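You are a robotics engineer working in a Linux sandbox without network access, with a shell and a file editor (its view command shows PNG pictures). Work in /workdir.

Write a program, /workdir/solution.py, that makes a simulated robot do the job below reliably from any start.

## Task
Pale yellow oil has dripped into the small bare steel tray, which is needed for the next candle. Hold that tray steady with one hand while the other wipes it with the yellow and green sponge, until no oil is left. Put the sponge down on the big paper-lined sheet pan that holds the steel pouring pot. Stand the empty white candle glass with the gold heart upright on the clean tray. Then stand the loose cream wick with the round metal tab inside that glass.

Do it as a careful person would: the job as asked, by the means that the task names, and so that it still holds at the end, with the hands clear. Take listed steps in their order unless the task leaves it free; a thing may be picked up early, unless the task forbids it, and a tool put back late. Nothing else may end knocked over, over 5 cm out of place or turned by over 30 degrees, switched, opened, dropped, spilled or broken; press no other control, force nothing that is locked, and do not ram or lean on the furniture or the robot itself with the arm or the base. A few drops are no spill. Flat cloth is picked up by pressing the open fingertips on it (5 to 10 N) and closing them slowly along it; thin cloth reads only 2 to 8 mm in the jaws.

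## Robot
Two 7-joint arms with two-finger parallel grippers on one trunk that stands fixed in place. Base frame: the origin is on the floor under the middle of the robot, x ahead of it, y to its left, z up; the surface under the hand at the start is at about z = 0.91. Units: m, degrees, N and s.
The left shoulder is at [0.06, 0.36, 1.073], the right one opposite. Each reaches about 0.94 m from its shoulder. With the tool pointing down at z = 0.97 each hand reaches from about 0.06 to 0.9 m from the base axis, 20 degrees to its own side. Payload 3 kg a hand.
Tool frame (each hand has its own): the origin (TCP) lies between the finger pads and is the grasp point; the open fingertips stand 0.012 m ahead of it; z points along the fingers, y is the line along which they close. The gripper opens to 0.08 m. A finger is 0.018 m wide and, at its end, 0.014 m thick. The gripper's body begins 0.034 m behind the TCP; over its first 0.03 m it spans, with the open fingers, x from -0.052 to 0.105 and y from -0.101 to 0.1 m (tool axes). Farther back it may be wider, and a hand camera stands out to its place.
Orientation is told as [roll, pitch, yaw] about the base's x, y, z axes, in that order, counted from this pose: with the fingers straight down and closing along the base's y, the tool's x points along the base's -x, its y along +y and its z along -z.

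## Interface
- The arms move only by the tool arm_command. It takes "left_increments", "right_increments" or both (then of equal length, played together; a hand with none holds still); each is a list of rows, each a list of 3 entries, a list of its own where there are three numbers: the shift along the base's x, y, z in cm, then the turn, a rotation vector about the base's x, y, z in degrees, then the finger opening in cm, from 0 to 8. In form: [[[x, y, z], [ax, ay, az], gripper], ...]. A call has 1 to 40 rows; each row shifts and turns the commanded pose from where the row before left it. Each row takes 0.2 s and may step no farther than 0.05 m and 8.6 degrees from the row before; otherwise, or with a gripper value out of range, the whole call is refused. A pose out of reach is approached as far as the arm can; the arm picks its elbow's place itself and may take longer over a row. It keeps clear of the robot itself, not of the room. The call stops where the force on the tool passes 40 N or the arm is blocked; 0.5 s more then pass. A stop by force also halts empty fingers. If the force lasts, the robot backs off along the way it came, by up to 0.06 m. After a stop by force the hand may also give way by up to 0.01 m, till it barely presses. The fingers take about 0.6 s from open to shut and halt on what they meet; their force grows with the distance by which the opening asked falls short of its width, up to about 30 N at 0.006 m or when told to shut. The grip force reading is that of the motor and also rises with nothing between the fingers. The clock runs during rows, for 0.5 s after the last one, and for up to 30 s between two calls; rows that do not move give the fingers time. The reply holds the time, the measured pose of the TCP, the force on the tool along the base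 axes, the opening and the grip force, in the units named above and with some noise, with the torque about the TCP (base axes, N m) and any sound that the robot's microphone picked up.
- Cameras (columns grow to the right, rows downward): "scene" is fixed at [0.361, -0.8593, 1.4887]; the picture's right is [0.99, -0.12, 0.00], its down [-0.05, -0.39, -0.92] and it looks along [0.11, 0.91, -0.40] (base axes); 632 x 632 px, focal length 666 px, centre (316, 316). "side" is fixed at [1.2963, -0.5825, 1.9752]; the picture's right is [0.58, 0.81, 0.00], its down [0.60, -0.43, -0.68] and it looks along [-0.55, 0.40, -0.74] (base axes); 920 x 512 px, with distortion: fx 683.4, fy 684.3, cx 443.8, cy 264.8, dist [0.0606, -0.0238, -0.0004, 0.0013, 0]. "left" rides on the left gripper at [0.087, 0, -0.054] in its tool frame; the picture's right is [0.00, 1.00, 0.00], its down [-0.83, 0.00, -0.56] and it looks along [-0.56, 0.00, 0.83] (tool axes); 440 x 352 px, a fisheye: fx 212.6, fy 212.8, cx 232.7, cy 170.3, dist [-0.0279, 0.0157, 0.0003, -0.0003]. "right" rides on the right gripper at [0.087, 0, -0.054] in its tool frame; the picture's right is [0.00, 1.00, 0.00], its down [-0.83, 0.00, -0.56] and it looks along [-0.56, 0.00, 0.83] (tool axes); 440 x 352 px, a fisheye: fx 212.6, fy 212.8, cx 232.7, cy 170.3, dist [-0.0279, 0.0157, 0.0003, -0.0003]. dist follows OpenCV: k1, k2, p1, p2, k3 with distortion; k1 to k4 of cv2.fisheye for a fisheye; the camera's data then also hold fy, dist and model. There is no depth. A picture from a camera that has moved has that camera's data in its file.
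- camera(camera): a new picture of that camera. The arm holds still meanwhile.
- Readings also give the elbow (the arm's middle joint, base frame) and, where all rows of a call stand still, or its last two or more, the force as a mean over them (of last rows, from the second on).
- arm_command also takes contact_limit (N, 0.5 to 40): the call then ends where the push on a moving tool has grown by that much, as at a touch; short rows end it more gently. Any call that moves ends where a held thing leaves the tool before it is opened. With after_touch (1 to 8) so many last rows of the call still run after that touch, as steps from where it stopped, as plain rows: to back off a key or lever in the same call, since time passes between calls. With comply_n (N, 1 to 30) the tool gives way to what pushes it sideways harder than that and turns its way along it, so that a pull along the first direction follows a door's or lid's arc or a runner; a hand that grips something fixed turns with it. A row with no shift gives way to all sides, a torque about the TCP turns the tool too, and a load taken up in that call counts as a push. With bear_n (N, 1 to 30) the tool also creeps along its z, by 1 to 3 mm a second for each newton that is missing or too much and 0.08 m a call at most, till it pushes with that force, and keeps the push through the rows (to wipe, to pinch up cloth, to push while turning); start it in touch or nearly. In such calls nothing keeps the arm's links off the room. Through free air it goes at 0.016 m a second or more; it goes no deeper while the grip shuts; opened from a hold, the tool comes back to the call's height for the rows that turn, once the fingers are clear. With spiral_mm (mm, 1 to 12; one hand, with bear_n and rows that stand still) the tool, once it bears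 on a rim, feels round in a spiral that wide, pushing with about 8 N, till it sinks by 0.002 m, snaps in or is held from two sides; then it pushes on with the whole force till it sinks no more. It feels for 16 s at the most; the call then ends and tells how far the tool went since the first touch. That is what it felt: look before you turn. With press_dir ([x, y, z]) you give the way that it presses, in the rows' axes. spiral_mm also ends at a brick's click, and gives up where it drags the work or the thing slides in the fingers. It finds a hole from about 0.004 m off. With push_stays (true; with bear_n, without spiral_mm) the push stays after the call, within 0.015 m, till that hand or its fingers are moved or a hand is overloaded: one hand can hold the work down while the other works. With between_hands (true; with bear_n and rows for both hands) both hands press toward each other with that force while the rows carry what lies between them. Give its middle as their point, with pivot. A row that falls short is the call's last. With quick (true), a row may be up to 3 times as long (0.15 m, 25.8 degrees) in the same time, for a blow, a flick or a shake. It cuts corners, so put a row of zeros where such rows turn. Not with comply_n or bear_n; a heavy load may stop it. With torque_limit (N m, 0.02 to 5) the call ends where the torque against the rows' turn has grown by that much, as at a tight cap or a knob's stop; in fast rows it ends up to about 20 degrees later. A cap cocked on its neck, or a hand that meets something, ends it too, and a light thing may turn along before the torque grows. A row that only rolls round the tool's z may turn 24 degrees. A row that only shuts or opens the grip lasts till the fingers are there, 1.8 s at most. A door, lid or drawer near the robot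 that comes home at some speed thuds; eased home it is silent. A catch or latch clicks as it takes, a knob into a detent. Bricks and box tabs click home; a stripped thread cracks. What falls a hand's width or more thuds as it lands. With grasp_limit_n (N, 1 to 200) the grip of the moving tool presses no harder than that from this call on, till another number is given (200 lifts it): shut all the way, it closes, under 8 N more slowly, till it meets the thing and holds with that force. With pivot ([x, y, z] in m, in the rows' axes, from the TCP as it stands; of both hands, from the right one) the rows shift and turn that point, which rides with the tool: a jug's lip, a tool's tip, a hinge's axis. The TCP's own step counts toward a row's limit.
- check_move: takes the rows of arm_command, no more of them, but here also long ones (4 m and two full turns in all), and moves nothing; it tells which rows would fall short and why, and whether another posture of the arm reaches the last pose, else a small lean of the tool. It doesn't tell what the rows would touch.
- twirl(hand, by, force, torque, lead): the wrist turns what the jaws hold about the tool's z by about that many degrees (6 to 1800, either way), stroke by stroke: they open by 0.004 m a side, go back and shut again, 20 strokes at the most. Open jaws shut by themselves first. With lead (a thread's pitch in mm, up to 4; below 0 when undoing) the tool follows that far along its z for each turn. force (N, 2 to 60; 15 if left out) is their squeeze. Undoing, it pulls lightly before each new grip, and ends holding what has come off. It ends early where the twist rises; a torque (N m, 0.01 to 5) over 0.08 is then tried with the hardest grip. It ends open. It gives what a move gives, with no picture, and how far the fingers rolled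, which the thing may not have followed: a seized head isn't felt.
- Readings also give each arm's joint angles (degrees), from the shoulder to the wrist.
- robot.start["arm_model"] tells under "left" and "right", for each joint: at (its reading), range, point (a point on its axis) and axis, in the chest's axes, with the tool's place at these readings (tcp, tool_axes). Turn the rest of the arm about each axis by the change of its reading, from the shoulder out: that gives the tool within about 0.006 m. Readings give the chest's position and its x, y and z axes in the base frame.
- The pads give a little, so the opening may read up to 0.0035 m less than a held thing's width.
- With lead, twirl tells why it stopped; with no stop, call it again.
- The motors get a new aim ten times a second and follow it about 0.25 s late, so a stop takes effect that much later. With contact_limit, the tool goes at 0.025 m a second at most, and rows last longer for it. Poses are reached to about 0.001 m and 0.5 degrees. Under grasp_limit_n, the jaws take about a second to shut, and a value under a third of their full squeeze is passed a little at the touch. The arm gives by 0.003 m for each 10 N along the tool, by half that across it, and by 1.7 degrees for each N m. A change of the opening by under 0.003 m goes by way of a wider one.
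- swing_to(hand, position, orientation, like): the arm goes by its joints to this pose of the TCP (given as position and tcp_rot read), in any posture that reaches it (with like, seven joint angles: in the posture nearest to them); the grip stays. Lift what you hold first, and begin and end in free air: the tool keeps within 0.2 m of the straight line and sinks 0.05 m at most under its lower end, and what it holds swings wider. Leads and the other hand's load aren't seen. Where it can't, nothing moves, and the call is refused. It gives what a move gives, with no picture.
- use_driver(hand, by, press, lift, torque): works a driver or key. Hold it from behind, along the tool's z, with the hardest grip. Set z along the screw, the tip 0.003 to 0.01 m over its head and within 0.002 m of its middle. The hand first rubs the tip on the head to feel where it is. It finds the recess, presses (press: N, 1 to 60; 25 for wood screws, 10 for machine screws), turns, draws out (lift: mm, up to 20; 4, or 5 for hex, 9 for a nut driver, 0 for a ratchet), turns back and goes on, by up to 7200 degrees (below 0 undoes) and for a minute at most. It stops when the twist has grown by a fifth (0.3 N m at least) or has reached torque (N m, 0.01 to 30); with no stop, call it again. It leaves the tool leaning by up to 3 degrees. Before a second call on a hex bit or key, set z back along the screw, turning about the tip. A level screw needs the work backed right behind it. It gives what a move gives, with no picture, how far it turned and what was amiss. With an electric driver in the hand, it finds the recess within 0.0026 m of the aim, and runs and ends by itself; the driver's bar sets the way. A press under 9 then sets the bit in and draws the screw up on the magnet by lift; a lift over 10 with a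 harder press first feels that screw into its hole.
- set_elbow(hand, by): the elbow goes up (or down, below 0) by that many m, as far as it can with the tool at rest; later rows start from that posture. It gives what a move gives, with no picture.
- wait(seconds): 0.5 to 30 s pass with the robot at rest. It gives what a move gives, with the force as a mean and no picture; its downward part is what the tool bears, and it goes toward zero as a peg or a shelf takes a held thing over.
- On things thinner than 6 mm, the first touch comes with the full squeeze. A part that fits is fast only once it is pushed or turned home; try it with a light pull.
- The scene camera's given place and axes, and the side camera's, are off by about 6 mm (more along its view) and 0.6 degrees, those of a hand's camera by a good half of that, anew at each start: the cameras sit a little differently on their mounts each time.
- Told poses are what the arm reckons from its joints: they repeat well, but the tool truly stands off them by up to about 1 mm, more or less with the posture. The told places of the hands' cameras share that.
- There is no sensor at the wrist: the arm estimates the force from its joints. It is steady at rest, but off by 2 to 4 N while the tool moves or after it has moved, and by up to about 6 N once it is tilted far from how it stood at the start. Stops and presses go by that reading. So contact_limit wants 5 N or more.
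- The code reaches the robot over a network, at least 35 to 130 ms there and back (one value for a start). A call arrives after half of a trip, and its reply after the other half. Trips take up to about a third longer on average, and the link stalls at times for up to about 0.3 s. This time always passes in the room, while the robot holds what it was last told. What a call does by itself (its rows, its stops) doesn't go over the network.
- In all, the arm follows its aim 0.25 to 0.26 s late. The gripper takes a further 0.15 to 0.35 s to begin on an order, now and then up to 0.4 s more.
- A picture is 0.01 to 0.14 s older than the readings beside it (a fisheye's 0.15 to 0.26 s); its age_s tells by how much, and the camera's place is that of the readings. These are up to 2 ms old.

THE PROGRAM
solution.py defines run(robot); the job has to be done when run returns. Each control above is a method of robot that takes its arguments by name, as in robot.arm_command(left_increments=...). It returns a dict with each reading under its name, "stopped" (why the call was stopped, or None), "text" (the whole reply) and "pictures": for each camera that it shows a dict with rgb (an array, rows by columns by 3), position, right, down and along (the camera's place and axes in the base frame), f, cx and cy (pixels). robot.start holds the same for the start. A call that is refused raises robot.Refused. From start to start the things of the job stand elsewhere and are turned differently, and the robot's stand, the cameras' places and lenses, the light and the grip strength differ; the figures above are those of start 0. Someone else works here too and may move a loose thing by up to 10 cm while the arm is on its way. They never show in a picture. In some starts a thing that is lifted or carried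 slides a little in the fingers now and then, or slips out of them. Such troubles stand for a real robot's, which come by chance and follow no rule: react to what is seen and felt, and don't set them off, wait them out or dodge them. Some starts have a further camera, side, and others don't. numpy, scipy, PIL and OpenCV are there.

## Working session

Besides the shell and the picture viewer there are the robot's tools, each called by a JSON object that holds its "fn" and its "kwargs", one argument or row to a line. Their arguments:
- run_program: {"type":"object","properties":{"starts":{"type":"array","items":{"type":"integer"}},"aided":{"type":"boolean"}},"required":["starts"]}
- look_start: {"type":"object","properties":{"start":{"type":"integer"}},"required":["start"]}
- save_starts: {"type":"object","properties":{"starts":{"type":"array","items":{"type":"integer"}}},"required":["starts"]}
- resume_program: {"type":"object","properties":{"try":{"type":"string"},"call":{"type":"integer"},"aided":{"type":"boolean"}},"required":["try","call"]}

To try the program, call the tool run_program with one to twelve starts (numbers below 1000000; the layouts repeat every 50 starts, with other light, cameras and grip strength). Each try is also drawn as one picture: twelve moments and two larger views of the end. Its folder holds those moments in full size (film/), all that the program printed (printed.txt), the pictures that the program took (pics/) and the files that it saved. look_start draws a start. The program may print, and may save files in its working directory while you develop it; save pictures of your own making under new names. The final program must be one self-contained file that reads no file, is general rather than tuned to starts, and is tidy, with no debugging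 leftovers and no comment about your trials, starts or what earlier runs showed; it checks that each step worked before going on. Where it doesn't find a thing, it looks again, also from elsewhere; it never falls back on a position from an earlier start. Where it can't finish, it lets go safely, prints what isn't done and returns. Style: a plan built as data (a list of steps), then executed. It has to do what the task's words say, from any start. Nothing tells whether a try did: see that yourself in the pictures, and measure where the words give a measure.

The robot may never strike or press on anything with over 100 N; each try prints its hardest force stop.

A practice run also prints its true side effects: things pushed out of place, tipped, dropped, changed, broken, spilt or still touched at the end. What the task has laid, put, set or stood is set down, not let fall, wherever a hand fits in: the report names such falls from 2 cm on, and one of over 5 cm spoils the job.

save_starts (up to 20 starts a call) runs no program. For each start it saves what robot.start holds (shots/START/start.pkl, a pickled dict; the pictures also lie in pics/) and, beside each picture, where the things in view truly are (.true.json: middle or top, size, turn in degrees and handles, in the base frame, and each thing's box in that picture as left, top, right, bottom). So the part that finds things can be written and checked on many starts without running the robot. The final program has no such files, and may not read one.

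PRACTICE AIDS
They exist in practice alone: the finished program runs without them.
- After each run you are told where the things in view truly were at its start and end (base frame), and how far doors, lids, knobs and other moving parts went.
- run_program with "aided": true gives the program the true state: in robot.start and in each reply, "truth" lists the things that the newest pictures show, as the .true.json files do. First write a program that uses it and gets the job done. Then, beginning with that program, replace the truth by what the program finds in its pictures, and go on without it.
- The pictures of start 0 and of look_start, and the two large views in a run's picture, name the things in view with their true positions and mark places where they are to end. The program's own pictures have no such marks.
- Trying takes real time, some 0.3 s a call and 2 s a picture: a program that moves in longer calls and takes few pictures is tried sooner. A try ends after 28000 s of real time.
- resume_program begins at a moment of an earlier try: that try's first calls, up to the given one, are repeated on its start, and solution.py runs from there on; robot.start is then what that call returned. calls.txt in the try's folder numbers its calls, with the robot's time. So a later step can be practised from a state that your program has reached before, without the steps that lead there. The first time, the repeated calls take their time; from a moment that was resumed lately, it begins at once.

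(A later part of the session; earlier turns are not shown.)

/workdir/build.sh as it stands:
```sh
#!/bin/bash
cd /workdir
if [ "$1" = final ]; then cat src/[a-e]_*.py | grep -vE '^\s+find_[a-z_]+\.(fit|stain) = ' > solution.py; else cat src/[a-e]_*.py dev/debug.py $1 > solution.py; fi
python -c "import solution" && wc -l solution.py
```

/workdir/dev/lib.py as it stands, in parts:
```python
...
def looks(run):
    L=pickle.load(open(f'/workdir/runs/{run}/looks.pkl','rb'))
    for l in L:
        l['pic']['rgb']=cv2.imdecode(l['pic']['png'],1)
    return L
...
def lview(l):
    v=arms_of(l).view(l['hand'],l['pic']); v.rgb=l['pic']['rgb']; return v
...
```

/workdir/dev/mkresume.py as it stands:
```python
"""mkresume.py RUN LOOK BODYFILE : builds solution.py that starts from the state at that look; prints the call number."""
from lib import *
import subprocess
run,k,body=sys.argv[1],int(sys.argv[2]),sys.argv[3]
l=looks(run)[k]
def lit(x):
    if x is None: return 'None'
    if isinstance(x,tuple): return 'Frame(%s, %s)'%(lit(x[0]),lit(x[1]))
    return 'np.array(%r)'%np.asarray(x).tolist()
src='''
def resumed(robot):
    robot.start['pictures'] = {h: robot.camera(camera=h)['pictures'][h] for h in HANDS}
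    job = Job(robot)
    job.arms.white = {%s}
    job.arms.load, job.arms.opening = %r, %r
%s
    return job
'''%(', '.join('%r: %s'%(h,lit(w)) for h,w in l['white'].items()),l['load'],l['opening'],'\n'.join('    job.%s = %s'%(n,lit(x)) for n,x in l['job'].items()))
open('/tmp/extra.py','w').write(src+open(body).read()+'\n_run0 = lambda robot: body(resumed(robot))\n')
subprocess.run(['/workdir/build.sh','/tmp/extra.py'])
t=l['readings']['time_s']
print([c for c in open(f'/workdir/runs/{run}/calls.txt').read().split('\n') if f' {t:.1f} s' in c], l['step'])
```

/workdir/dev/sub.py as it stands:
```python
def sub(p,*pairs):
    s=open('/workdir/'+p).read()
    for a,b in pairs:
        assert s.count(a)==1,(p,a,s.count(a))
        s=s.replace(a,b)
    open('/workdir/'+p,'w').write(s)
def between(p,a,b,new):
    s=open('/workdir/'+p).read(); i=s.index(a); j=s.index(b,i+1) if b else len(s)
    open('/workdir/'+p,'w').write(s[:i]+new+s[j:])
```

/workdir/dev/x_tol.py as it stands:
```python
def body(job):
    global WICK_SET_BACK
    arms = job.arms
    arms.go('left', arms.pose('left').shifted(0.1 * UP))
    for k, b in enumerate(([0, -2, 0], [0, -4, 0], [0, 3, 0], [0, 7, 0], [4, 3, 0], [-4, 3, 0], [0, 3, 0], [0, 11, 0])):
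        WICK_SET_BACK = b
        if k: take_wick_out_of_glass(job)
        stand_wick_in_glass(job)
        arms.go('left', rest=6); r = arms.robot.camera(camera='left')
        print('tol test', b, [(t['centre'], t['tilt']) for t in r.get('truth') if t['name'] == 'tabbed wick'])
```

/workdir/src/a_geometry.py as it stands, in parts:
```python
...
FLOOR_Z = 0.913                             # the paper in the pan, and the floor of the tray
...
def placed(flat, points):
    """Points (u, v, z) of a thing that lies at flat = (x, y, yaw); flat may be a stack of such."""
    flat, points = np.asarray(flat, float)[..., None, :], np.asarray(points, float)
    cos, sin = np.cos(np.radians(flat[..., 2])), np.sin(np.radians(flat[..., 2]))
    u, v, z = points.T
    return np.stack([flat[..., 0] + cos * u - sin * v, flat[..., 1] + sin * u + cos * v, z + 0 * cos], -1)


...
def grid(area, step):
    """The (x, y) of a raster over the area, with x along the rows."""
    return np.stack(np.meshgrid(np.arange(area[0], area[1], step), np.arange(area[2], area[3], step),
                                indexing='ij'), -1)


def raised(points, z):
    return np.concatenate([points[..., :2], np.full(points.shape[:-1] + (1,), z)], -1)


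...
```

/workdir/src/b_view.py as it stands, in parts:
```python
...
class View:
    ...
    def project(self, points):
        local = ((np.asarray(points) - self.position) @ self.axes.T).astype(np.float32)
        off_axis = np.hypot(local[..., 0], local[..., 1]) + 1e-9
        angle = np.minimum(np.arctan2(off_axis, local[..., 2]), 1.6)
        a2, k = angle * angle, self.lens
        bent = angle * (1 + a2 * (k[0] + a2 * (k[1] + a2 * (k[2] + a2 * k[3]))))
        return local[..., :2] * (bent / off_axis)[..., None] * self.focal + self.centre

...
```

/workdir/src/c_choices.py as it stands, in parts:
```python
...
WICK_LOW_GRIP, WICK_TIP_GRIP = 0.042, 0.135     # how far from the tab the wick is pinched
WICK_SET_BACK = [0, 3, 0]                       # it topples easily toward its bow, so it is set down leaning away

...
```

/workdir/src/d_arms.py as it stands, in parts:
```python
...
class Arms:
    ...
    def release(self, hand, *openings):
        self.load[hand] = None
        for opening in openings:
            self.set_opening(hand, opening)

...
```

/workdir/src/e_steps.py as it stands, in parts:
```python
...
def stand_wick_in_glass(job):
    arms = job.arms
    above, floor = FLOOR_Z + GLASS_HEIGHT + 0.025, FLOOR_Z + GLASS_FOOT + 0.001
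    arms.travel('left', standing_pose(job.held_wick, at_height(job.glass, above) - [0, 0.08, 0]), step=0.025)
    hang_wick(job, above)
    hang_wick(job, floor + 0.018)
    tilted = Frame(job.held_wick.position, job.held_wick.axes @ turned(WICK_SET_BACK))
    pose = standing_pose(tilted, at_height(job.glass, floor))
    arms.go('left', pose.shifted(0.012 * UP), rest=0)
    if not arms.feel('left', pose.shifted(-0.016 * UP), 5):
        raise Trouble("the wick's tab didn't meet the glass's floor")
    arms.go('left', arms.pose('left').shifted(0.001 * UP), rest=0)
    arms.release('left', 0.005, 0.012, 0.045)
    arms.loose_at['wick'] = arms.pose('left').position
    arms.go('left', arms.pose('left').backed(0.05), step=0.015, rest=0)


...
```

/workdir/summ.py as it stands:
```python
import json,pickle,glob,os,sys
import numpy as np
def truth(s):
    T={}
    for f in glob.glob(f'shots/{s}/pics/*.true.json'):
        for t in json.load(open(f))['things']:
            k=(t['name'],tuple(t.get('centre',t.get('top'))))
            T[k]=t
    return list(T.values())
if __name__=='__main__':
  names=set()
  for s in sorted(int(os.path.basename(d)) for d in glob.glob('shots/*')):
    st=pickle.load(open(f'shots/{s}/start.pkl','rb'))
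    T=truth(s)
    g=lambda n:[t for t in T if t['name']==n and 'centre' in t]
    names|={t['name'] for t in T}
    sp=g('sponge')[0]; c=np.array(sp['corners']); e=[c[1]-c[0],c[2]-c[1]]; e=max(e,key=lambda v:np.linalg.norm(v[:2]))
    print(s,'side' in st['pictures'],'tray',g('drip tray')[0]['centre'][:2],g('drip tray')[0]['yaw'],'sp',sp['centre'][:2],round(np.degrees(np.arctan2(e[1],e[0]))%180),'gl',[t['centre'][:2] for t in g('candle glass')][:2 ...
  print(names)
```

{"fn": "resume_program", "kwargs": {
  "try": "015_start9",
  "call": 73,
  "aided": true
}}

```text
start 9: the program ran to its end; ended at 332 s after 171 calls; force stops 0; side effects: none; picture: runs/018_start9/film.png
truly, at the start (base frame, m): sponge middle [0.426, -0.095, 0.926]; drip tray middle [0.538, 0.128, 0.915], turned -5.0 degrees; front sheet pan top [0.835, -0.074, 0.912], turned -91.0 degrees; candle glass middle [0.816, -0.009, 0.956], turned -91.0 degrees; drip tray top [0.538, 0.131, 0.912], turned -5.0 degrees; tabbed wick middle [0.849, -0.077, 0.918], turned -91.0 degrees; curled label strip middle [0.732, 0.031, 0.927], turned -91.0 degrees; candle glass middle [0.818, 0.093, 0.956], turned -91.0 degrees; kitchen scale tare button middle [0.694, 0.465, 0.929], slid to -0.0 (shut 0.0, open 0.002); stirring stick middle [0.84, -0.244, 0.914], turned -3.0 degrees; pouring pot middle [0.919, 0.03, 0.972], turned 89.0 degrees; kitchen scale middle [0.78, 0.52, 0.919], turned -90.0 degrees; stirring stick middle [0.838, -0.193, 0.914], turned -2.0 degrees
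truly, at the end (base frame, m): sponge middle [0.747, -0.145, 0.929]; drip tray middle [0.538, 0.128, 0.915], turned -5.0 degrees; front sheet pan top [0.835, -0.074, 0.912], turned -91.0 degrees; candle glass middle [0.537, 0.123, 0.957], turned -77.0 degrees; drip tray top [0.539, 0.131, 0.912], turned -5.0 degrees; tabbed wick middle [0.548, 0.145, 1.003], turned 64.0 degrees; curled label strip middle [0.732, 0.031, 0.928], turned -91.0 degrees; candle glass middle [0.818, 0.093, 0.956], turned -91.0 degrees; label drawer middle [0.587, 0.28, 0.829], slid to 0.0 (shut 0.0, open 0.3); sheet pan middle [0.835, -0.074, 0.923], turned -91.0 degrees; parchment liner middle [0.843, -0.074, 0.914], its own corners [[0.69, 0.137, 0.913], [0.685, -0.281, 0.913], [0.989, -0.263, 0.932], [0.993, 0.111, 0.93]], 100% lying open; pouring pot middle [0.919, 0.03, 0.972], turned 89.0 degrees; tool drawer middle [0.587, -0.48, 0.829], slid to 0.0 (shut 0.0, open 0.3); kitchen scale tare button middle [0.694, 0.465, 0.929], slid to -0.0 (shut 0.0, open 0.002)
truly, parts that move: kitchen scale tare button slides from 0 (shut) to 2 (open) mm: -0 at the start, -0 to -0 on the way, -0 at the end; label drawer slides from 0 (shut) to 300 (open) mm: 0 at the start, 0 to 0 on the way, 0 at the end; tool drawer slides from 0 (shut) to 300 (open) mm: 0 at the start, 0 to 0 on the way, 0 at the end
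tol test [0, -2, 0] [([0.551, 0.144, 1.003], 18)]
tol test [0, -4, 0] [([0.55, 0.144, 1.002], 19)]
tol test [0, 3, 0] [([0.538, 0.124, 1.005], 0)]
tol test [0, 7, 0] [([0.54, 0.123, 1.005], 0)]
tol test [4, 3, 0] [([0.538, 0.123, 1.005], 0)]
tol test [-4, 3, 0] [([0.548, 0.145, 1.003], 18)]
tol test [0, 3, 0] [([0.548, 0.145, 1.002], 19)]
tol test [0, 11, 0] [([0.548, 0.145, 1.003], 18)]
END t 331.6
```

```bash
cd /workdir && python - <<'EOF'
import sys; sys.path.insert(0,'dev')
from sub import *
sub('src/e_steps.py',("arms.release('left', 0.005, 0.012, 0.045)","arms.release('left', *np.arange(0.0055, 0.044, 0.0037))"))
sub('dev/x_tol.py',("([0, -2, 0], [0, -4, 0], [0, 3, 0], [0, 7, 0], [4, 3, 0], [-4, 3, 0], [0, 3, 0], [0, 11, 0])","([0, 3, 0], [0, 1, 0], [0, 6, 0], [3, 3, 0], [-3, 3, 0], [0, 3, 0], [-4, 5, 0], [0, 0, 0], [0, 4, 0], [4, 1.5, 0])"))
EOF
cd dev && python mkresume.py 015_start9 19 x_tol.py
```

```text
1450 solution.py
['73 116.5 s arm_command'] stand_wick_in_glass
```

{"fn": "resume_program", "kwargs": {
  "try": "015_start9",
  "call": 73,
  "aided": true
}}

```text
start 9: the program ran to its end; ended at 488 s after 295 calls; force stops 0; side effects: none; picture: runs/019_start9/film.png
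truly, at the start (base frame, m): sponge middle [0.426, -0.095, 0.926]; drip tray middle [0.538, 0.128, 0.915], turned -5.0 degrees; front sheet pan top [0.835, -0.074, 0.912], turned -91.0 degrees; candle glass middle [0.816, -0.009, 0.956], turned -91.0 degrees; drip tray top [0.538, 0.131, 0.912], turned -5.0 degrees; tabbed wick middle [0.849, -0.077, 0.918], turned -91.0 degrees; curled label strip middle [0.732, 0.031, 0.927], turned -91.0 degrees; candle glass middle [0.818, 0.093, 0.956], turned -91.0 degrees; kitchen scale tare button middle [0.694, 0.465, 0.929], slid to -0.0 (shut 0.0, open 0.002); stirring stick middle [0.84, -0.244, 0.914], turned -3.0 degrees; pouring pot middle [0.919, 0.03, 0.972], turned 89.0 degrees; kitchen scale middle [0.78, 0.52, 0.919], turned -90.0 degrees; stirring stick middle [0.838, -0.193, 0.914], turned -2.0 degrees
truly, at the end (base frame, m): sponge middle [0.747, -0.145, 0.929]; drip tray middle [0.538, 0.128, 0.915], turned -5.0 degrees; front sheet pan top [0.835, -0.074, 0.912], turned -91.0 degrees; candle glass middle [0.538, 0.122, 0.957], turned -77.0 degrees; drip tray top [0.539, 0.131, 0.912], turned -5.0 degrees; tabbed wick middle [0.541, 0.121, 1.005], turned 58.0 degrees; curled label strip middle [0.732, 0.031, 0.928], turned -91.0 degrees; label drawer middle [0.587, 0.28, 0.829], slid to 0.0 (shut 0.0, open 0.3); candle glass middle [0.818, 0.093, 0.956], turned -91.0 degrees; sheet pan middle [0.835, -0.074, 0.923], turned -91.0 degrees; parchment liner middle [0.843, -0.074, 0.914], its own corners [[0.69, 0.137, 0.913], [0.685, -0.281, 0.913], [0.989, -0.263, 0.932], [0.993, 0.111, 0.93]], 100% lying open; kitchen scale tare button middle [0.694, 0.465, 0.929], slid to -0.0 (shut 0.0, open 0.002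); pouring pot middle [0.919, 0.03, 0.972], turned 89.0 degrees; tool drawer middle [0.587, -0.48, 0.829], slid to 0.0 (shut 0.0, open 0.3)
truly, parts that move: kitchen scale tare button slides from 0 (shut) to 2 (open) mm: -0 at the start, -0 to -0 on the way, -0 at the end; label drawer slides from 0 (shut) to 300 (open) mm: 0 at the start, 0 to 0 on the way, 0 at the end; tool drawer slides from 0 (shut) to 300 (open) mm: 0 at the start, 0 to 0 on the way, 0 at the end
tol test [0, 3, 0] [([0.541, 0.122, 1.005], 0)]
tol test [0, 1, 0] [([0.538, 0.124, 1.005], 0)]
tol test [0, 6, 0] [([0.539, 0.122, 1.005], 0)]
tol test [3, 3, 0] [([0.539, 0.124, 1.005], 0)]
tol test [-3, 3, 0] [([0.541, 0.121, 1.005], 0)]
tol test [0, 3, 0] [([0.539, 0.122, 1.005], 0)]
tol test [-4, 5, 0] [([0.541, 0.12, 1.005], 0)]
tol test [0, 0, 0] [([0.54, 0.122, 1.005], 0)]
tol test [0, 4, 0] [([0.541, 0.122, 1.005], 0)]
tol test [4, 1.5, 0] [([0.541, 0.121, 1.005], 0)]
END t 488.1
```

```bash
cd /workdir && sed -i 's/WICK_SET_BACK = \[0, 3, 0\]/WICK_SET_BACK = [0, 4, 0]/' src/c_choices.py && ./build.sh
```

```text
1425 solution.py
```

{"fn": "run_program", "kwargs": {
  "starts": [1,10,11,12,13,14,15,16],
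  "aided": true
}}

```text
start 1: the program ran to its end; ended at 144 s after 99 calls; force stops 0; side effects: none; picture: runs/020_start1/film.png
truly, at the start (base frame, m): sponge middle [0.569, -0.128, 0.926]; drip tray middle [0.52, 0.13, 0.915], turned -90.0 degrees; front sheet pan top [0.835, -0.074, 0.912], turned -91.0 degrees; candle glass middle [0.816, -0.009, 0.956], turned -91.0 degrees; drip tray top [0.523, 0.13, 0.912], turned -90.0 degrees; tabbed wick middle [0.849, -0.077, 0.918], turned -91.0 degrees; kitchen scale tare button middle [0.694, 0.465, 0.929], slid to -0.0 (shut 0.0, open 0.002); stirring stick middle [0.838, -0.193, 0.914], turned -2.0 degrees; stirring stick middle [0.84, -0.244, 0.914], turned -3.0 degrees; curled label strip middle [0.732, 0.031, 0.927], turned -91.0 degrees; label drawer middle [0.587, 0.28, 0.829], slid to 0.0 (shut 0.0, open 0.3); sheet pan middle [0.835, -0.074, 0.923], turned -91.0 degrees; parchment liner middle [0.843, -0.074, 0.914], its own corners [[0.69, 0.137, 0.913], [0.685, -0.281, 0.913], [0.989, -0.263, 0.932], [0.993, 0.111, 0.93]], 100% lying open; candle glass middle [0.818, 0.093, 0.956], turned -91.0 degrees; beaker middle [0.934, -0.186, 0.947], turned 95.0 degrees; beaker middle [0.938, -0.243, 0.947], turned 95.0 degrees
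truly, at the end (base frame, m): sponge middle [0.741, -0.154, 0.929]; drip tray middle [0.52, 0.13, 0.915], turned -90.0 degrees; front sheet pan top [0.835, -0.074, 0.912], turned -91.0 degrees; candle glass middle [0.523, 0.13, 0.957], turned -83.0 degrees; drip tray top [0.523, 0.13, 0.912], turned -90.0 degrees; tabbed wick middle [0.527, 0.128, 1.005], turned 53.0 degrees; kitchen scale tare button middle [0.694, 0.465, 0.929], slid to -0.0 (shut 0.0, open 0.002); tool drawer middle [0.587, -0.48, 0.829], slid to 0.0 (shut 0.0, open 0.3)
truly, parts that move: kitchen scale tare button slides from 0 (shut) to 2 (open) mm: -0 at the start, -0 to -0 on the way, -0 at the end; label drawer slides from 0 (shut) to 300 (open) mm: 0 at the start, 0 to 0 on the way, 0 at the end; tool drawer slides from 0 (shut) to 300 (open) mm: 0 at the start, 0 to 0 on the way, 0 at the end; thermometer key slides from 0 (shut) to 2 (open) mm: -0 at the start, -0 to -0 on the way, -0 at the end
Done.
END t 144.0

start 10: the program ran to its end; ended at 140 s after 97 calls; force stops 0; side effects: none; picture: runs/020_start10/film.png
truly, at the start (base frame, m): sponge middle [0.481, -0.039, 0.926]; drip tray middle [0.47, 0.13, 0.915], turned -90.0 degrees; front sheet pan top [0.785, -0.074, 0.912], turned -91.0 degrees; candle glass middle [0.766, -0.009, 0.956], turned -91.0 degrees; drip tray top [0.473, 0.13, 0.912], turned -90.0 degrees; tabbed wick middle [0.799, -0.077, 0.918], turned -91.0 degrees; stirring stick middle [0.788, -0.193, 0.914], turned -2.0 degrees; stirring stick middle [0.79, -0.244, 0.914], turned -3.0 degrees; curled label strip middle [0.682, 0.031, 0.927], turned -91.0 degrees; sheet pan middle [0.785, -0.074, 0.923], turned -91.0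 degrees; candle glass middle [0.768, 0.093, 0.956], turned -91.0 degrees; parchment liner middle [0.793, -0.074, 0.914], its own corners [[0.64, 0.137, 0.913], [0.635, -0.281, 0.913], [0.939, -0.263, 0.932], [0.943, 0.111, 0.93]], 100% lying open; beaker middle [0.884, -0.186, 0.947], turned 95.0 degrees; beaker middle [0.888, -0.243, 0.947], turned 95.0 degrees; kitchen scale tare button middle [0.644, 0.465, 0.929], slid to -0.0 (shut 0.0, open 0.002); pouring pot middle [0.869, 0.03, 0.972], turned 89.0 degrees
truly, at the end (base frame, m): sponge middle [0.697, -0.141, 0.929]; drip tray middle [0.47, 0.13, 0.915], turned -90.0 degrees; front sheet pan top [0.785, -0.074, 0.912], turned -91.0 degrees; candle glass middle [0.475, 0.13, 0.957], turned -75.0 degrees; drip tray top [0.473, 0.13, 0.912], turned -90.0 degrees; tabbed wick middle [0.478, 0.132, 1.005], turned 54.0 degrees; kitchen scale tare button middle [0.644, 0.465, 0.929], slid to -0.0 (shut 0.0, open 0.002); fig candle middle [0.68, -0.61, 0.954], turned -90.0 degrees; tool drawer middle [0.537, -0.48, 0.829], slid to 0.0 (shut 0.0, open 0.3); thermometer key middle [0.65, 0.662, 0.924], slid to -0.0 (shut 0.0, open 0.002)
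truly, parts that move: kitchen scale tare button slides from 0 (shut) to 2 (open) mm: -0 at the start, -0 to -0 on the way, -0 at the end; label drawer slides from 0 (shut) to 300 (open) mm: 0 at the start, 0 to 0 on the way, 0 at the end; thermometer key slides from 0 (shut) to 2 (open) mm: -0 at the start, -0 to -0 on the way, -0 at the end; tool drawer slides from 0 (shut) to 300 (open) mm: 0 at the start, 0 to 0 on the way, 0 at the end
Done.
END t 140.4

start 11: the program ran to its end; ended at 145 s after 94 calls; force stops 0; side effects: none; picture: runs/020_start11/film.png
truly, at the start (base frame, m): sponge middle [0.481, -0.128, 0.926]; drip tray middle [0.52, 0.18, 0.915], turned -90.0 degrees; front sheet pan top [0.835, -0.024, 0.912], turned -91.0 degrees; candle glass middle [0.816, 0.041, 0.956], turned -91.0 degrees; drip tray top [0.523, 0.18, 0.912], turned -90.0 degrees; tabbed wick middle [0.849, -0.027, 0.918], turned -91.0 degrees; kitchen scale tare button middle [0.694, 0.515, 0.929], slid to -0.0 (shut 0.0, open 0.002)
truly, at the end (base frame, m): sponge middle [0.751, -0.094, 0.929]; drip tray middle [0.52, 0.18, 0.915], turned -90.0 degrees; front sheet pan top [0.835, -0.024, 0.912], turned -91.0 degrees; candle glass middle [0.518, 0.183, 0.957], turned -71.0 degrees; drip tray top [0.523, 0.18, 0.912], turned -90.0 degrees; tabbed wick middle [0.517, 0.185, 1.005], turned 70.0 degrees; kitchen scale tare button middle [0.694, 0.515, 0.929], slid to -0.0 (shut 0.0, open 0.002); tool drawer middle [0.587, -0.43, 0.829], slid to 0.0 (shut 0.0, open 0.3); fig candle middle [0.73, -0.56, 0.954], turned -90.0 degrees
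truly, parts that move: kitchen scale tare button slides from 0 (shut) to 2 (open) mm: -0 at the start, -0 to -0 on the way, -0 at the end; label drawer slides from 0 (shut) to 300 (open) mm: 0 at the start, 0 to 0 on the way, 0 at the end; tool drawer slides from 0 (shut) to 300 (open) mm: 0 at the start, 0 to 0 on the way, 0 at the end; thermometer key slides from 0 (shut) to 2 (open) mm: -0 at the start, -0 to -0 on the way, -0 at the end
Done.
END t 144.5

start 12: the program ran to its end; ended at 140 s after 96 calls; force stops 0; side effects: none; picture: runs/020_start12/film.png
truly, at the start (base frame, m): sponge middle [0.438, -0.128, 0.926]; drip tray middle [0.47, 0.18, 0.915], turned -90.0 degrees; front sheet pan top [0.785, -0.024, 0.912], turned -91.0 degrees; candle glass middle [0.766, 0.041, 0.956], turned -91.0 degrees; drip tray top [0.473, 0.18, 0.912], turned -90.0 degrees; tabbed wick middle [0.799, -0.027, 0.918], turned -91.0 degrees; curled label strip middle [0.682, 0.081, 0.927], turned -91.0 degrees; candle glass middle [0.768, 0.143, 0.956], turned -91.0 degrees; stirring stick middle [0.79, -0.194, 0.914], turned -3.0 degrees; kitchen scale tare button middle [0.644, 0.515, 0.929], slid to -0.0 (shut 0.0, open 0.002); stirring stick middle [0.788, -0.143, 0.914], turned -2.0 degrees; pouring pot middle [0.869, 0.08, 0.972], turned 89.0 degrees
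truly, at the end (base frame, m): sponge middle [0.696, -0.094, 0.929]; drip tray middle [0.47, 0.18, 0.915], turned -90.0 degrees; front sheet pan top [0.785, -0.024, 0.912], turned -91.0 degrees; candle glass middle [0.473, 0.187, 0.957], turned -76.0 degrees; drip tray top [0.473, 0.18, 0.912], turned -90.0 degrees; tabbed wick middle [0.474, 0.188, 1.005], turned 67.0 degrees; kitchen scale tare button middle [0.644, 0.515, 0.929], slid to -0.0 (shut 0.0, open 0.002); fig candle middle [0.68, -0.56, 0.954], turned -90.0 degrees; tool drawer middle [0.537, -0.43, 0.829], slid to 0.0 (shut 0.0, open 0.3)
truly, parts that move: kitchen scale tare button slides from 0 (shut) to 2 (open) mm: -0 at the start, -0 to -0 on the way, -0 at the end; label drawer slides from 0 (shut) to 300 (open) mm: 0 at the start, 0 to 0 on the way, 0 at the end; tool drawer slides from 0 (shut) to 300 (open) mm: 0 at the start, 0 to 0 on the way, 0 at the end; thermometer key slides from 0 (shut) to 2 (open) mm: -0 at the start, -0 to -0 on the way, -0 at the end
Done.
END t 139.8

start 13: the program ran to its end; ended at 148 s after 97 calls; force stops 0; side effects: none; picture: runs/020_start13/film.png
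truly, at the start (base frame, m): sponge middle [0.453, -0.045, 0.926]; drip tray middle [0.52, 0.13, 0.915], turned -90.0 degrees; front sheet pan top [0.835, -0.074, 0.912], turned -91.0 degrees; candle glass middle [0.816, -0.009, 0.956], turned -91.0 degrees; drip tray top [0.523, 0.13, 0.912], turned -90.0 degrees; tabbed wick middle [0.849, -0.077, 0.918], turned -91.0 degrees
truly, at the end (base frame, m): sponge middle [0.748, -0.144, 0.929]; drip tray middle [0.521, 0.129, 0.915], turned -90.0 degrees; front sheet pan top [0.835, -0.074, 0.912], turned -91.0 degrees; candle glass middle [0.522, 0.135, 0.957], turned -85.0 degrees; drip tray top [0.524, 0.129, 0.912], turned -90.0 degrees; tabbed wick middle [0.522, 0.134, 1.005], turned 58.0 degrees; kitchen scale tare button middle [0.694, 0.465, 0.929], slid to -0.0 (shut 0.0, open 0.002); tool drawer middle [0.587, -0.48, 0.829], slid to 0.0 (shut 0.0, open 0.3)
truly, parts that move: label drawer slides from 0 (shut) to 300 (open) mm: 0 at the start, 0 to 0 on the way, 0 at the end; kitchen scale tare button slides from 0 (shut) to 2 (open) mm: -0 at the start, -0 to -0 on the way, -0 at the end; tool drawer slides from 0 (shut) to 300 (open) mm: 0 at the start, 0 to 0 on the way, 0 at the end; thermometer key slides from 0 (shut) to 2 (open) mm: -0 at the start, -0 to -0 on the way, -0 at the end
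Done.
END t 148.4

start 14: the program ran to its end; ended at 139 s after 94 calls; force stops 0; side effects: none; picture: runs/020_start14/film.png
truly, at the start (base frame, m): sponge middle [0.434, -0.251, 0.926]; drip tray middle [0.47, 0.08, 0.915], turned -90.0 degrees; front sheet pan top [0.785, -0.124, 0.912], turned -91.0 degrees; candle glass middle [0.766, -0.059, 0.956], turned -91.0 degrees; drip tray top [0.473, 0.08, 0.912], turned -90.0 degrees; tabbed wick middle [0.799, -0.127, 0.918], turned -91.0 degrees; kitchen scale tare button middle [0.644, 0.415, 0.929], slid to -0.0 (shut 0.0, open 0.002); candle glass middle [0.768, 0.043, 0.956], turned -91.0 degrees; curled label strip middle [0.682, -0.019, 0.927], turned -91.0 degrees; kitchen scale middle [0.73, 0.47, 0.919], turned -90.0 degrees
truly, at the end (base frame, m): sponge middle [0.696, -0.193, 0.929]; drip tray middle [0.47, 0.08, 0.915], turned -90.0 degrees; front sheet pan top [0.785, -0.124, 0.912], turned -91.0 degrees; candle glass middle [0.47, 0.079, 0.957], turned -77.0 degrees; drip tray top [0.473, 0.08, 0.912], turned -90.0 degrees; tabbed wick middle [0.469, 0.08, 1.005], turned 61.0 degrees; kitchen scale tare button middle [0.644, 0.415, 0.929], slid to -0.0 (shut 0.0, open 0.002); tool drawer middle [0.537, -0.53, 0.829], slid to 0.0 (shut 0.0, open 0.3); probe thermometer middle [0.65, 0.71, 0.917], turned -90.0 degrees; fig candle middle [0.68, -0.66, 0.954], turned -90.0 degrees
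truly, parts that move: kitchen scale tare button slides from 0 (shut) to 2 (open) mm: -0 at the start, -0 to -0 on the way, -0 at the end; label drawer slides from 0 (shut) to 300 (open) mm: 0 at the start, 0 to 0 on the way, 0 at the end; tool drawer slides from 0 (shut) to 300 (open) mm: 0 at the start, 0 to 0 on the way, 0 at the end; thermometer key slides from 0 (shut) to 2 (open) mm: -0 at the start, -0 to -0 on the way, -0 at the end
Done.
END t 138.6

start 15: the program ran to its end; ended at 145 s after 94 calls; force stops 0; side effects: none; picture: runs/020_start15/film.png
truly, at the start (base frame, m): sponge middle [0.452, -0.108, 0.926]; drip tray middle [0.486, 0.172, 0.915], turned 126.0 degrees; front sheet pan top [0.785, -0.024, 0.912], turned -91.0 degrees; candle glass middle [0.766, 0.041, 0.956], turned -91.0 degrees; drip tray top [0.484, 0.17, 0.912], turned 126.0 degrees; tabbed wick middle [0.799, -0.027, 0.918], turned -91.0 degrees; curled label strip middle [0.682, 0.081, 0.927], turned -91.0 degrees; label drawer middle [0.537, 0.33, 0.829], slid to 0.0 (shut 0.0, open 0.3); kitchen scale tare button middle [0.644, 0.515, 0.929], slid to -0.0 (shut 0.0, open 0.002); candle glass middle [0.768, 0.143, 0.956], turned -91.0 degrees
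truly, at the end (base frame, m): sponge middle [0.706, -0.093, 0.929]; drip tray middle [0.486, 0.172, 0.915], turned 126.0 degrees; front sheet pan top [0.785, -0.024, 0.912], turned -91.0 degrees; candle glass middle [0.484, 0.178, 0.957], turned -88.0 degrees; drip tray top [0.484, 0.17, 0.912], turned 126.0 degrees; tabbed wick middle [0.489, 0.181, 1.005], turned 68.0 degrees; kitchen scale tare button middle [0.644, 0.515, 0.929], slid to -0.0 (shut 0.0, open 0.002); fig candle middle [0.68, -0.56, 0.954], turned -90.0 degrees; tool drawer middle [0.537, -0.43, 0.829], slid to 0.0 (shut 0.0, open 0.3)
truly, parts that move: label drawer slides from 0 (shut) to 300 (open) mm: 0 at the start, 0 to 0 on the way, 0 at the end; kitchen scale tare button slides from 0 (shut) to 2 (open) mm: -0 at the start, -0 to -0 on the way, -0 at the end; tool drawer slides from 0 (shut) to 300 (open) mm: 0 at the start, 0 to 0 on the way, 0 at the end; thermometer key slides from 0 (shut) to 2 (open) mm: -0 at the start, -0 to -0 on the way, -0 at the end
Done.
END t 144.6

start 16: the program ran to its end; ended at 142 s after 95 calls; force stops 0; side effects: none; picture: runs/020_start16/film.png
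truly, at the start (base frame, m): sponge middle [0.348, -0.085, 0.926]; drip tray middle [0.429, 0.136, 0.915], turned 62.0 degrees; front sheet pan top [0.735, -0.074, 0.912], turned -91.0 degrees; candle glass middle [0.716, -0.009, 0.956], turned -91.0 degrees; drip tray top [0.426, 0.137, 0.912], turned 62.0 degrees; tabbed wick middle [0.749, -0.077, 0.918], turned -91.0 degrees; kitchen scale tare button middle [0.594, 0.465, 0.929], slid to -0.0 (shut 0.0, open 0.002); stirring stick middle [0.74, -0.244, 0.914], turned -3.0 degrees; stirring stick middle [0.738, -0.193, 0.914], turned -2.0 degrees; kitchen scale middle [0.68, 0.52, 0.919], turned -90.0 degrees; candle glass middle [0.718, 0.093, 0.956], turned -91.0 degrees; beaker middle [0.838, -0.243, 0.947], turned 95.0 degrees; beaker middle [0.834, -0.186, 0.947], turned 95.0 degrees; sheet pan middle [0.735, -0.074, 0.923], turned -91.0 degrees; curled label strip middle [0.632, 0.031, 0.927], turned -91.0 degrees; parchment liner middle [0.743, -0.074, 0.914], its own corners [[0.59, 0.137, 0.913], [0.585, -0.281, 0.913], [0.889, -0.263, 0.932], [0.893, 0.111, 0.93]], 100% lying open
truly, at the end (base frame, m): sponge middle [0.653, -0.143, 0.929]; drip tray middle [0.429, 0.136, 0.915], turned 62.0 degrees; front sheet pan top [0.735, -0.074, 0.912], turned -91.0 degrees; candle glass middle [0.43, 0.138, 0.957], turned -75.0 degrees; drip tray top [0.426, 0.137, 0.912], turned 62.0 degrees; tabbed wick middle [0.431, 0.137, 1.005], turned 60.0 degrees; kitchen scale tare button middle [0.594, 0.465, 0.929], slid to -0.0 (shut 0.0, open 0.002); fig candle middle [0.63, -0.61, 0.954], turned -90.0 degrees; tool drawer middle [0.487, -0.48, 0.829], slid to 0.0 (shut 0.0, open 0.3); probe thermometer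 middle [0.6, 0.76, 0.917], turned -90.0 degrees; kitchen scale middle [0.68, 0.52, 0.919], turned -90.0 degrees; pine candle middle [0.65, -0.73, 0.954], turned -90.0 degrees
truly, parts that move: kitchen scale tare button slides from 0 (shut) to 2 (open) mm: -0 at the start, -0 to -0 on the way, -0 at the end; label drawer slides from 0 (shut) to 300 (open) mm: 0 at the start, 0 to 0 on the way, 0 at the end; tool drawer slides from 0 (shut) to 300 (open) mm: 0 at the start, 0 to 0 on the way, 0 at the end; thermometer key slides from 0 (shut) to 2 (open) mm: -0 at the start, -0 to -0 on the way, -0 at the end
Done.
END t 142.1
```

```bash
cd /workdir && grep -c "left the tool" runs/020_*/log.txt; cat > dev/t14.py <<'EOF'
from lib import *
def tray_top(l,tray):
    v=lview(l); step=0.0004
    cells=grid((-0.1,0.1,-0.07,0.07),step)
    pts=placed(tray,raised(cells,FLOOR_Z).reshape(-1,3)).reshape(cells.shape[:2]+(3,))
    return cv2.remap(v.rgb[...,::-1].copy(),v.project(pts),None,cv2.INTER_CUBIC)
if __name__=='__main__':
  rows=[]
  for run in sys.argv[1:]:
    L=looks(run); a=[l for l in L if l['step']=='hold_tray'][-1]; b=[l for l in L if l['step']=='check_tray_clean']
    b=min(b,key=lambda l:l['pic']['position'][2])
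    rows.append(np.vstack([tray_top(a,b['job']['tray']),tray_top(b,b['job']['tray'])]))
  cv2.imwrite('/tmp/m.png',np.hstack(rows))
EOF
cd dev; python t14.py 020_start10 020_start12 020_start13 020_start14 020_start15
```

```text
runs/020_start1/log.txt:0
runs/020_start10/log.txt:0
runs/020_start11/log.txt:0
runs/020_start12/log.txt:0
runs/020_start13/log.txt:0
runs/020_start14/log.txt:0
runs/020_start15/log.txt:0
runs/020_start16/log.txt:0
```

View /tmp/m.png

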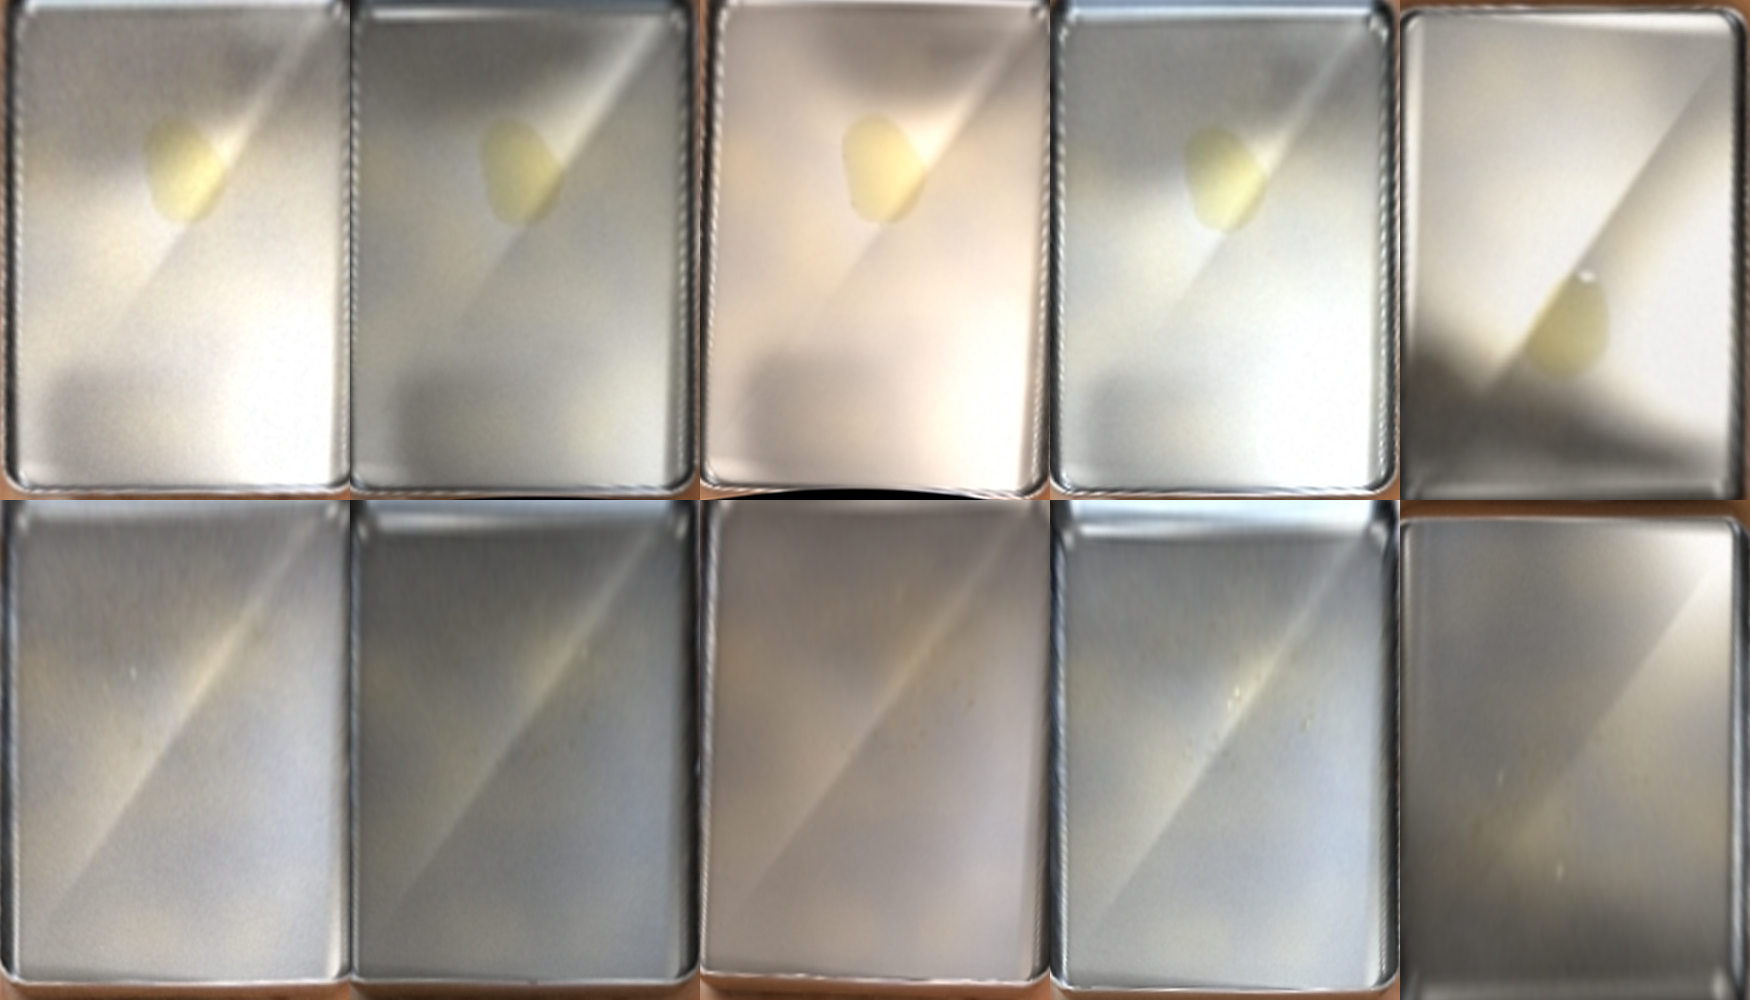

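```bash
cd /workdir && for f in e4 e5 e6 e7 e8; do echo "--- $f"; cat dev/$f.py | cut -c1-220; done; ls runs | head -12
```

```text
--- e4
def run(robot):
    b = Bot2(robot); T = robot.start['truth']
    t = thing(T, 'drip tray')[0]; c = np.array([*t['centre'][:2], 0.912]); TR = rot([0,0,1], t['yaw'])
    sp = thing(T, 'sponge')[0]; k = np.array(sp['corners']); e = max([k[1]-k[0], k[2]-k[1]], key=lambda v: np.linalg.norm(v[:2]))
    sy = math.degrees(math.atan2(e[1], e[0])); s = np.array([*sp['centre'][:2], 0.937])
    g, h, wy, lo, hi, hy, q, d = plan_wipe(c, t['yaw'], np.array([0.03, 0.01])); o = OTHER[h]
    print(g, h, wy, lo, hi, hy, q)
    sy = min([y for y in (fit_yaw(h, s, sy), fit_yaw(h, s, sy+180)) if y is not None], key=lambda y: abs(y+45*SIDE[h]))
    b.mv(o, ([0.42, 0.45*SIDE[o], 1.25], (0, 0)))
    b.mv(h, ([*c[:2], 1.12], (0, 0))); b.pic(h)
    b.mv(h, (s+0.10*UP, (sy, -18)), grip=0.08); b.pic(h)
    b.mv(h, (s, None), contact_limit=6); b.pic(h)
    b.mv(h, grip=0.04, still=5); b.pic(h)
    b.mv(h, (s+0.08*UP, None), v=0.02); b.pic(h); print(b.tr('sponge'))
    mid = c + TR @ [*(lo+hi)/2, 0]
    b.mv(h, (mid+0.10*UP-0.10*unit(wy), (wy, -18)), v=0.03); b.pic(h)
    hp = c + TR @ [*q, 0.014]
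    b.mv(o, (hp+0.12*UP, (hy, -18)), grip=0.04); b.pic(o)
    b.mv(o, (hp+0.012*UP, None))
    b.mv(o, (hp-0.01*UP, None), v=0.003, contact_limit=5)
    b.mv(o, still=8, bear_n=12, push_stays=True, press_dir=[0, 0, -1])
    b.mv(h, (mid+0.06*UP, None), v=0.02); b.pic(h); b.pic('side')
    b.mv(h, (mid+0.035*UP, None), v=0.02)
    b.mv(h, (mid+0.012*UP, None), v=0.003, contact_limit=5); print(b.tr('sponge'))
    z = b.pos(h)[2]
    for i in range(3):
        P = lambda u, v: (np.r_[(c + TR @ [u, v, 0])[:2], z], None)
        b.mv(h, P(lo[0], lo[1]), P(hi[0], lo[1]), P(hi[0], hi[1]), P(lo[0], hi[1]), P(*(lo+hi)/2), v=0.01, bear_n=6, press_dir=[0, 0, -1]); b.say(o)
        print(b.last['text'].split('\n')[0:1], b.tr('sponge'), b.tr('drip tray')); b.pic(h); b.pic(o)
        z = b.pos(h)[2]
        b.mv(h, (mid+0.07*UP, None), (mid+0.10*UP-0.1*unit(wy), None), v=0.03); b.pic('side'); b.pic(o)
        if i < 2:
            b.mv(h, (mid+0.07*UP, None), (np.r_[mid[:2], z+0.003], None), v=0.02)
    b.mv(o, (hp+0.06*UP, None), ([*c[:2], 1.12], None)); b.pic(o)
--- e5
def run(robot):
    b = Bot2(robot); h, o = 'left', 'right'; b.grip[h] = 0.04; b.grip[o] = 0.04
    c = np.array([0.429, 0.136, 0.912]); TR = rot([0,0,1], 62); wy = -118; hy = 62
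    mid = c + TR @ [0.03, 0, 0]; hp = c + TR @ [-0.079, -0.025, 0.014]
    def look():
        b.mv(h, (mid+0.10*UP, None), (mid+0.15*UP-0.2*unit(wy), None), quiet=True)
        b.mv(o, (hp+0.06*UP, None), (c + TR @ [0.06, 0, 0.06], (hy, 10)), quiet=True); b.pic(o)
    def wipe(F, n, v):
        b.mv(o, (hp+0.06*UP, (hy, -18)), (hp+0.004*UP, None), quiet=True)
        b.mv(o, still=8, bear_n=14, push_stays=True, press_dir=[0, 0, -1])
        b.mv(h, (mid+0.10*UP, None), (mid+0.03*UP, None), v=0.02, quiet=True)
        P = lambda u, v: (np.r_[(c + TR @ [u, v, 0])[:2], 0.942], None)
        for i in range(n):
            z = b.pos(h)[2]; P = lambda u, v: (np.r_[(c + TR @ [u, v, 0])[:2], z], None)
            b.mv(h, P(0.012, -0.029), P(0.043, -0.029), P(0.043, 0.029), P(0.012, 0.029), P(0.03, 0), v=v, bear_n=F, press_dir=[0, 0, -1])
    b.mv(h, (mid+0.15*UP-0.2*unit(wy), None))
    b.mv(o, (c + TR @ [0.06, 0, 0.06], (hy, 10))); b.pic(o)
    robot.wait(seconds=30); b.pic(o)
    wipe(6, 2, 0.01); look()
    wipe(12, 3, 0.015); look()
    for i in range(3): robot.wait(seconds=30)
    b.pic(o)
    for i in range(4): robot.wait(seconds=30)
    b.pic(o)
--- e6
def run(robot):
    b = Bot2(robot); h, o = 'left', 'right'; b.grip[h] = 0.04; b.grip[o] = 0.04
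    c = np.array([0.429, 0.136, 0.912]); TR = rot([0,0,1], 62); wy = -118; hy = 62
    mid = c + TR @ [0.03, 0.01, 0]; hp = c + TR @ [-0.079, -0.025, 0.014]
    Z = 0.937
    P = lambda u, v, z=Z: (np.r_[(c + TR @ [u, v, 0])[:2], z], None)
    def look():
        b.mv(h, (b.pos(h)+0.06*UP, None), (mid+0.15*UP-0.2*unit(wy), None), quiet=True)
        b.mv(o, (b.pos(o)+0.05*UP, None), (c + TR @ [0.05, 0, 0.05], (hy, -8)), quiet=True); b.pic(o)
    def start(u, v):
        b.mv(o, (hp+0.06*UP, (hy, -18)), (hp+0.004*UP, None), quiet=True)
        b.mv(o, still=8, bear_n=14, push_stays=True, press_dir=[0, 0, -1], quiet=True)
        b.mv(h, P(u, v, 1.0), P(u, v, 0.95), v=0.02, quiet=True); b.mv(h, P(u, v), v=0.004)
    b.mv(o, (hp+0.12*UP, (hy, -18)))
    look()
    start(0.03, 0.01); look()
    start(0.03, 0.01); robot.wait(seconds=6); look()
    start(0.03, 0.01); b.mv(h, P(0.04, 0.01), P(0.02, 0.01), P(0.04, 0.01), P(0.02, 0.01), v=0.002); look()
    start(0.03, 0.01); b.mv(h, P(0.03, 0.027), P(0.03, -0.027), P(0.03, 0.027), P(0.03, -0.027), v=0.004); look()
    start(0.03, 0.01); b.mv(h, *[P(0.03, 0.027), P(0.03, -0.027)]*8, v=0.02); look()
--- e7
def run(robot):
    b = Bot2(robot); h, o = 'left', 'right'; b.grip[h] = 0.04; b.grip[o] = 0.04
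    c = np.array([0.429, 0.136, 0.912]); TR = rot([0,0,1], 62); wy = -118; hy = 62
    mid = c + TR @ [0.03, 0.01, 0]; hp = c + TR @ [-0.079, -0.025, 0.014]
    P = lambda u, v, z: (np.r_[(c + TR @ [u, v, 0])[:2], z], None)
    def look():
        b.mv(h, (b.pos(h)+0.06*UP, None), (mid+0.15*UP-0.2*unit(wy), (wy, -18)), quiet=True)
        b.mv(o, (c + TR @ [0.03, 0, 0.05], (hy, -18)), quiet=True); b.pic(o); print(b.tr('drip tray'))
        b.mv(o, (c + TR @ [-0.2, 0, 0.15], (hy, -18)), quiet=True)
    def start(u, v, z, yaw=wy):
        b.mv(h, (P(u, v, 1.0)[0], (yaw, -18)), P(u, v, 0.95), v=0.02, quiet=True); b.mv(h, P(u, v, z), v=0.004)
    b.mv(o, (c + TR @ [-0.2, 0, 0.15], (hy, -18)))
    start(0.008, 0.01, 0.939); look()
    start(0.008, 0.01, 0.939, wy+180); robot.wait(seconds=3); look()
    start(0.03, 0.01, 0.9425); b.mv(h, *[P(0.03, 0.027, 0.9425), P(0.03, -0.027, 0.9425)]*2, v=0.004); look()
    start(0.04, 0.01, 0.941); b.mv(h, *[P(-0.04, 0.01, 0.941), P(0.04, 0.01, 0.941)]*3, v=0.01); look()
    start(0.03, 0.0, 0.941, wy+90); b.mv(h, *[P(-0.055, 0.0, 0.941), P(0.055, 0.0, 0.941)]*3, v=0.01); look()
    start(0.03, 0.0, 0.941); b.mv(h, *[P(u, v, 0.941) for u, v in [(0.042, -0.028), (-0.042, -0.028), (-0.042, 0), (0.042, 0), (0.042, 0.028), (-0.042, 0.028)]*3], v=0.012); look()
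--- e8
def run(robot):
    b = Bot2(robot); h, o = 'left', 'right'; b.grip[h] = 0.04; b.grip[o] = 0.04
    c = np.array([0.429, 0.136, 0.912]); TR = rot([0,0,1], 62); wy = -118; hy = 62
    mid = c + TR @ [0.03, 0.01, 0]; hp = c + TR @ [-0.079, -0.025, 0.014]
    P = lambda u, v, z: (np.r_[(c + TR @ [u, v, 0])[:2], z], None)
    def look():
        b.mv(h, (b.pos(h)+0.06*UP, None), (mid+0.15*UP-0.2*unit(wy), (wy, -18)), quiet=True)
        b.mv(o, (c + TR @ [0.03, 0, 0.05], (hy, -18)), quiet=True); b.pic(o); print(b.tr('drip tray'))
        b.mv(o, (c + TR @ [-0.2, 0, 0.15], (hy, -18)), quiet=True)
    def start(u, v, z, yaw=wy):
        b.mv(h, (P(u, v, 1.0)[0], (yaw, -18)), P(u, v, 0.95), v=0.02, quiet=True); b.mv(h, P(u, v, z), v=0.004)
    b.mv(o, (c + TR @ [-0.2, 0, 0.15], (hy, -18)))

    z = 0.938
    start(0.03, 0.0, z)
    b.mv(h, *[P((0.044, 0.0)[i % 2], w, z) for i, w in enumerate(np.linspace(-0.028, 0.03, 24))], v=0.023)
    b.mv(h, *[P(u, (0.03, -0.015)[i % 2], z) for i, u in enumerate(np.linspace(0.0, 0.044, 20))], v=0.023); look()
    start(0.044, 0.015, z)
    b.mv(h, *[P(u, w, zz) for u, w in [(0.044, 0.02), (0.03, 0.0), (0.044, -0.01), (0.015, 0.015)] for zz in (0.955, 0.934, 0.934, 0.955)], v=0.01); look()
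003_start0
004_start11
005_start11
006_start16
007_start16
008_start16
009_start16
010_start16
011_start16
012_start16
013_start0
013_start2
```

```bash
cd /workdir && for r in 009 010 011 012; do echo $r: $(ls runs/${r}_start16/pics | grep png | tr '\n' ' '); grep -c . runs/${r}_start16/solution.py; tail -3 runs/${r}_start16/solution.py | cut -c1-150; done
```

```text
009: 024_right.png
171
    start(0.04, 0.01, 0.941); b.mv(h, *[P(-0.04, 0.01, 0.941), P(0.04, 0.01, 0.941)]*3, v=0.01); look()
    start(0.03, 0.0, 0.941, wy+90); b.mv(h, *[P(-0.055, 0.0, 0.941), P(0.055, 0.0, 0.941)]*3, v=0.01); look()
    start(0.03, 0.0, 0.941); b.mv(h, *[P(u, v, 0.941) for u, v in [(0.042, -0.028), (-0.042, -0.028), (-0.042, 0), (0.042, 0), (0.042, 0.028), (-0.042
010: 024_right.png 033_right.png 044_right.png 055_right.png 066_right.png 079_right.png
171
    start(0.04, 0.01, 0.941); b.mv(h, *[P(-0.04, 0.01, 0.941), P(0.04, 0.01, 0.941)]*3, v=0.01); look()
    start(0.03, 0.0, 0.941, wy+90); b.mv(h, *[P(-0.055, 0.0, 0.941), P(0.055, 0.0, 0.941)]*3, v=0.01); look()
    start(0.03, 0.0, 0.941); b.mv(h, *[P(u, v, 0.941) for u, v in [(0.042, -0.028), (-0.042, -0.028), (-0.042, 0), (0.042, 0), (0.042, 0.028), (-0.042
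011: 095_right.png 107_right.png 120_right.png 134_right.png 146_right.png 158_right.png
168
    for k, (z, v, n) in enumerate([(0.940, 0.02, 6), (0.940, 0.02, 6), (0.936, 0.02, 6), (0.936, 0.04, 12), (0.938, 0.005, 2), (0.943, 0.02, 6)]):
        start(0.03, 0.0, z)
        b.mv(h, *[P(u, w, z) for u, w in [(0.042, -0.028), (-0.042, -0.028), (-0.042, 0), (0.042, 0), (0.042, 0.028), (-0.042, 0.028)]*n], v=v); look(
012: 093_right.png 102_right.png
171
    b.mv(h, *[P(u, (0.03, -0.015)[i % 2], z) for i, u in enumerate(np.linspace(0.0, 0.044, 20))], v=0.023); look()
    start(0.044, 0.015, z)
    b.mv(h, *[P(u, w, zz) for u, w in [(0.044, 0.02), (0.03, 0.0), (0.044, -0.01), (0.015, 0.015)] for zz in (0.955, 0.934, 0.934, 0.955)], v=0.01); l
```

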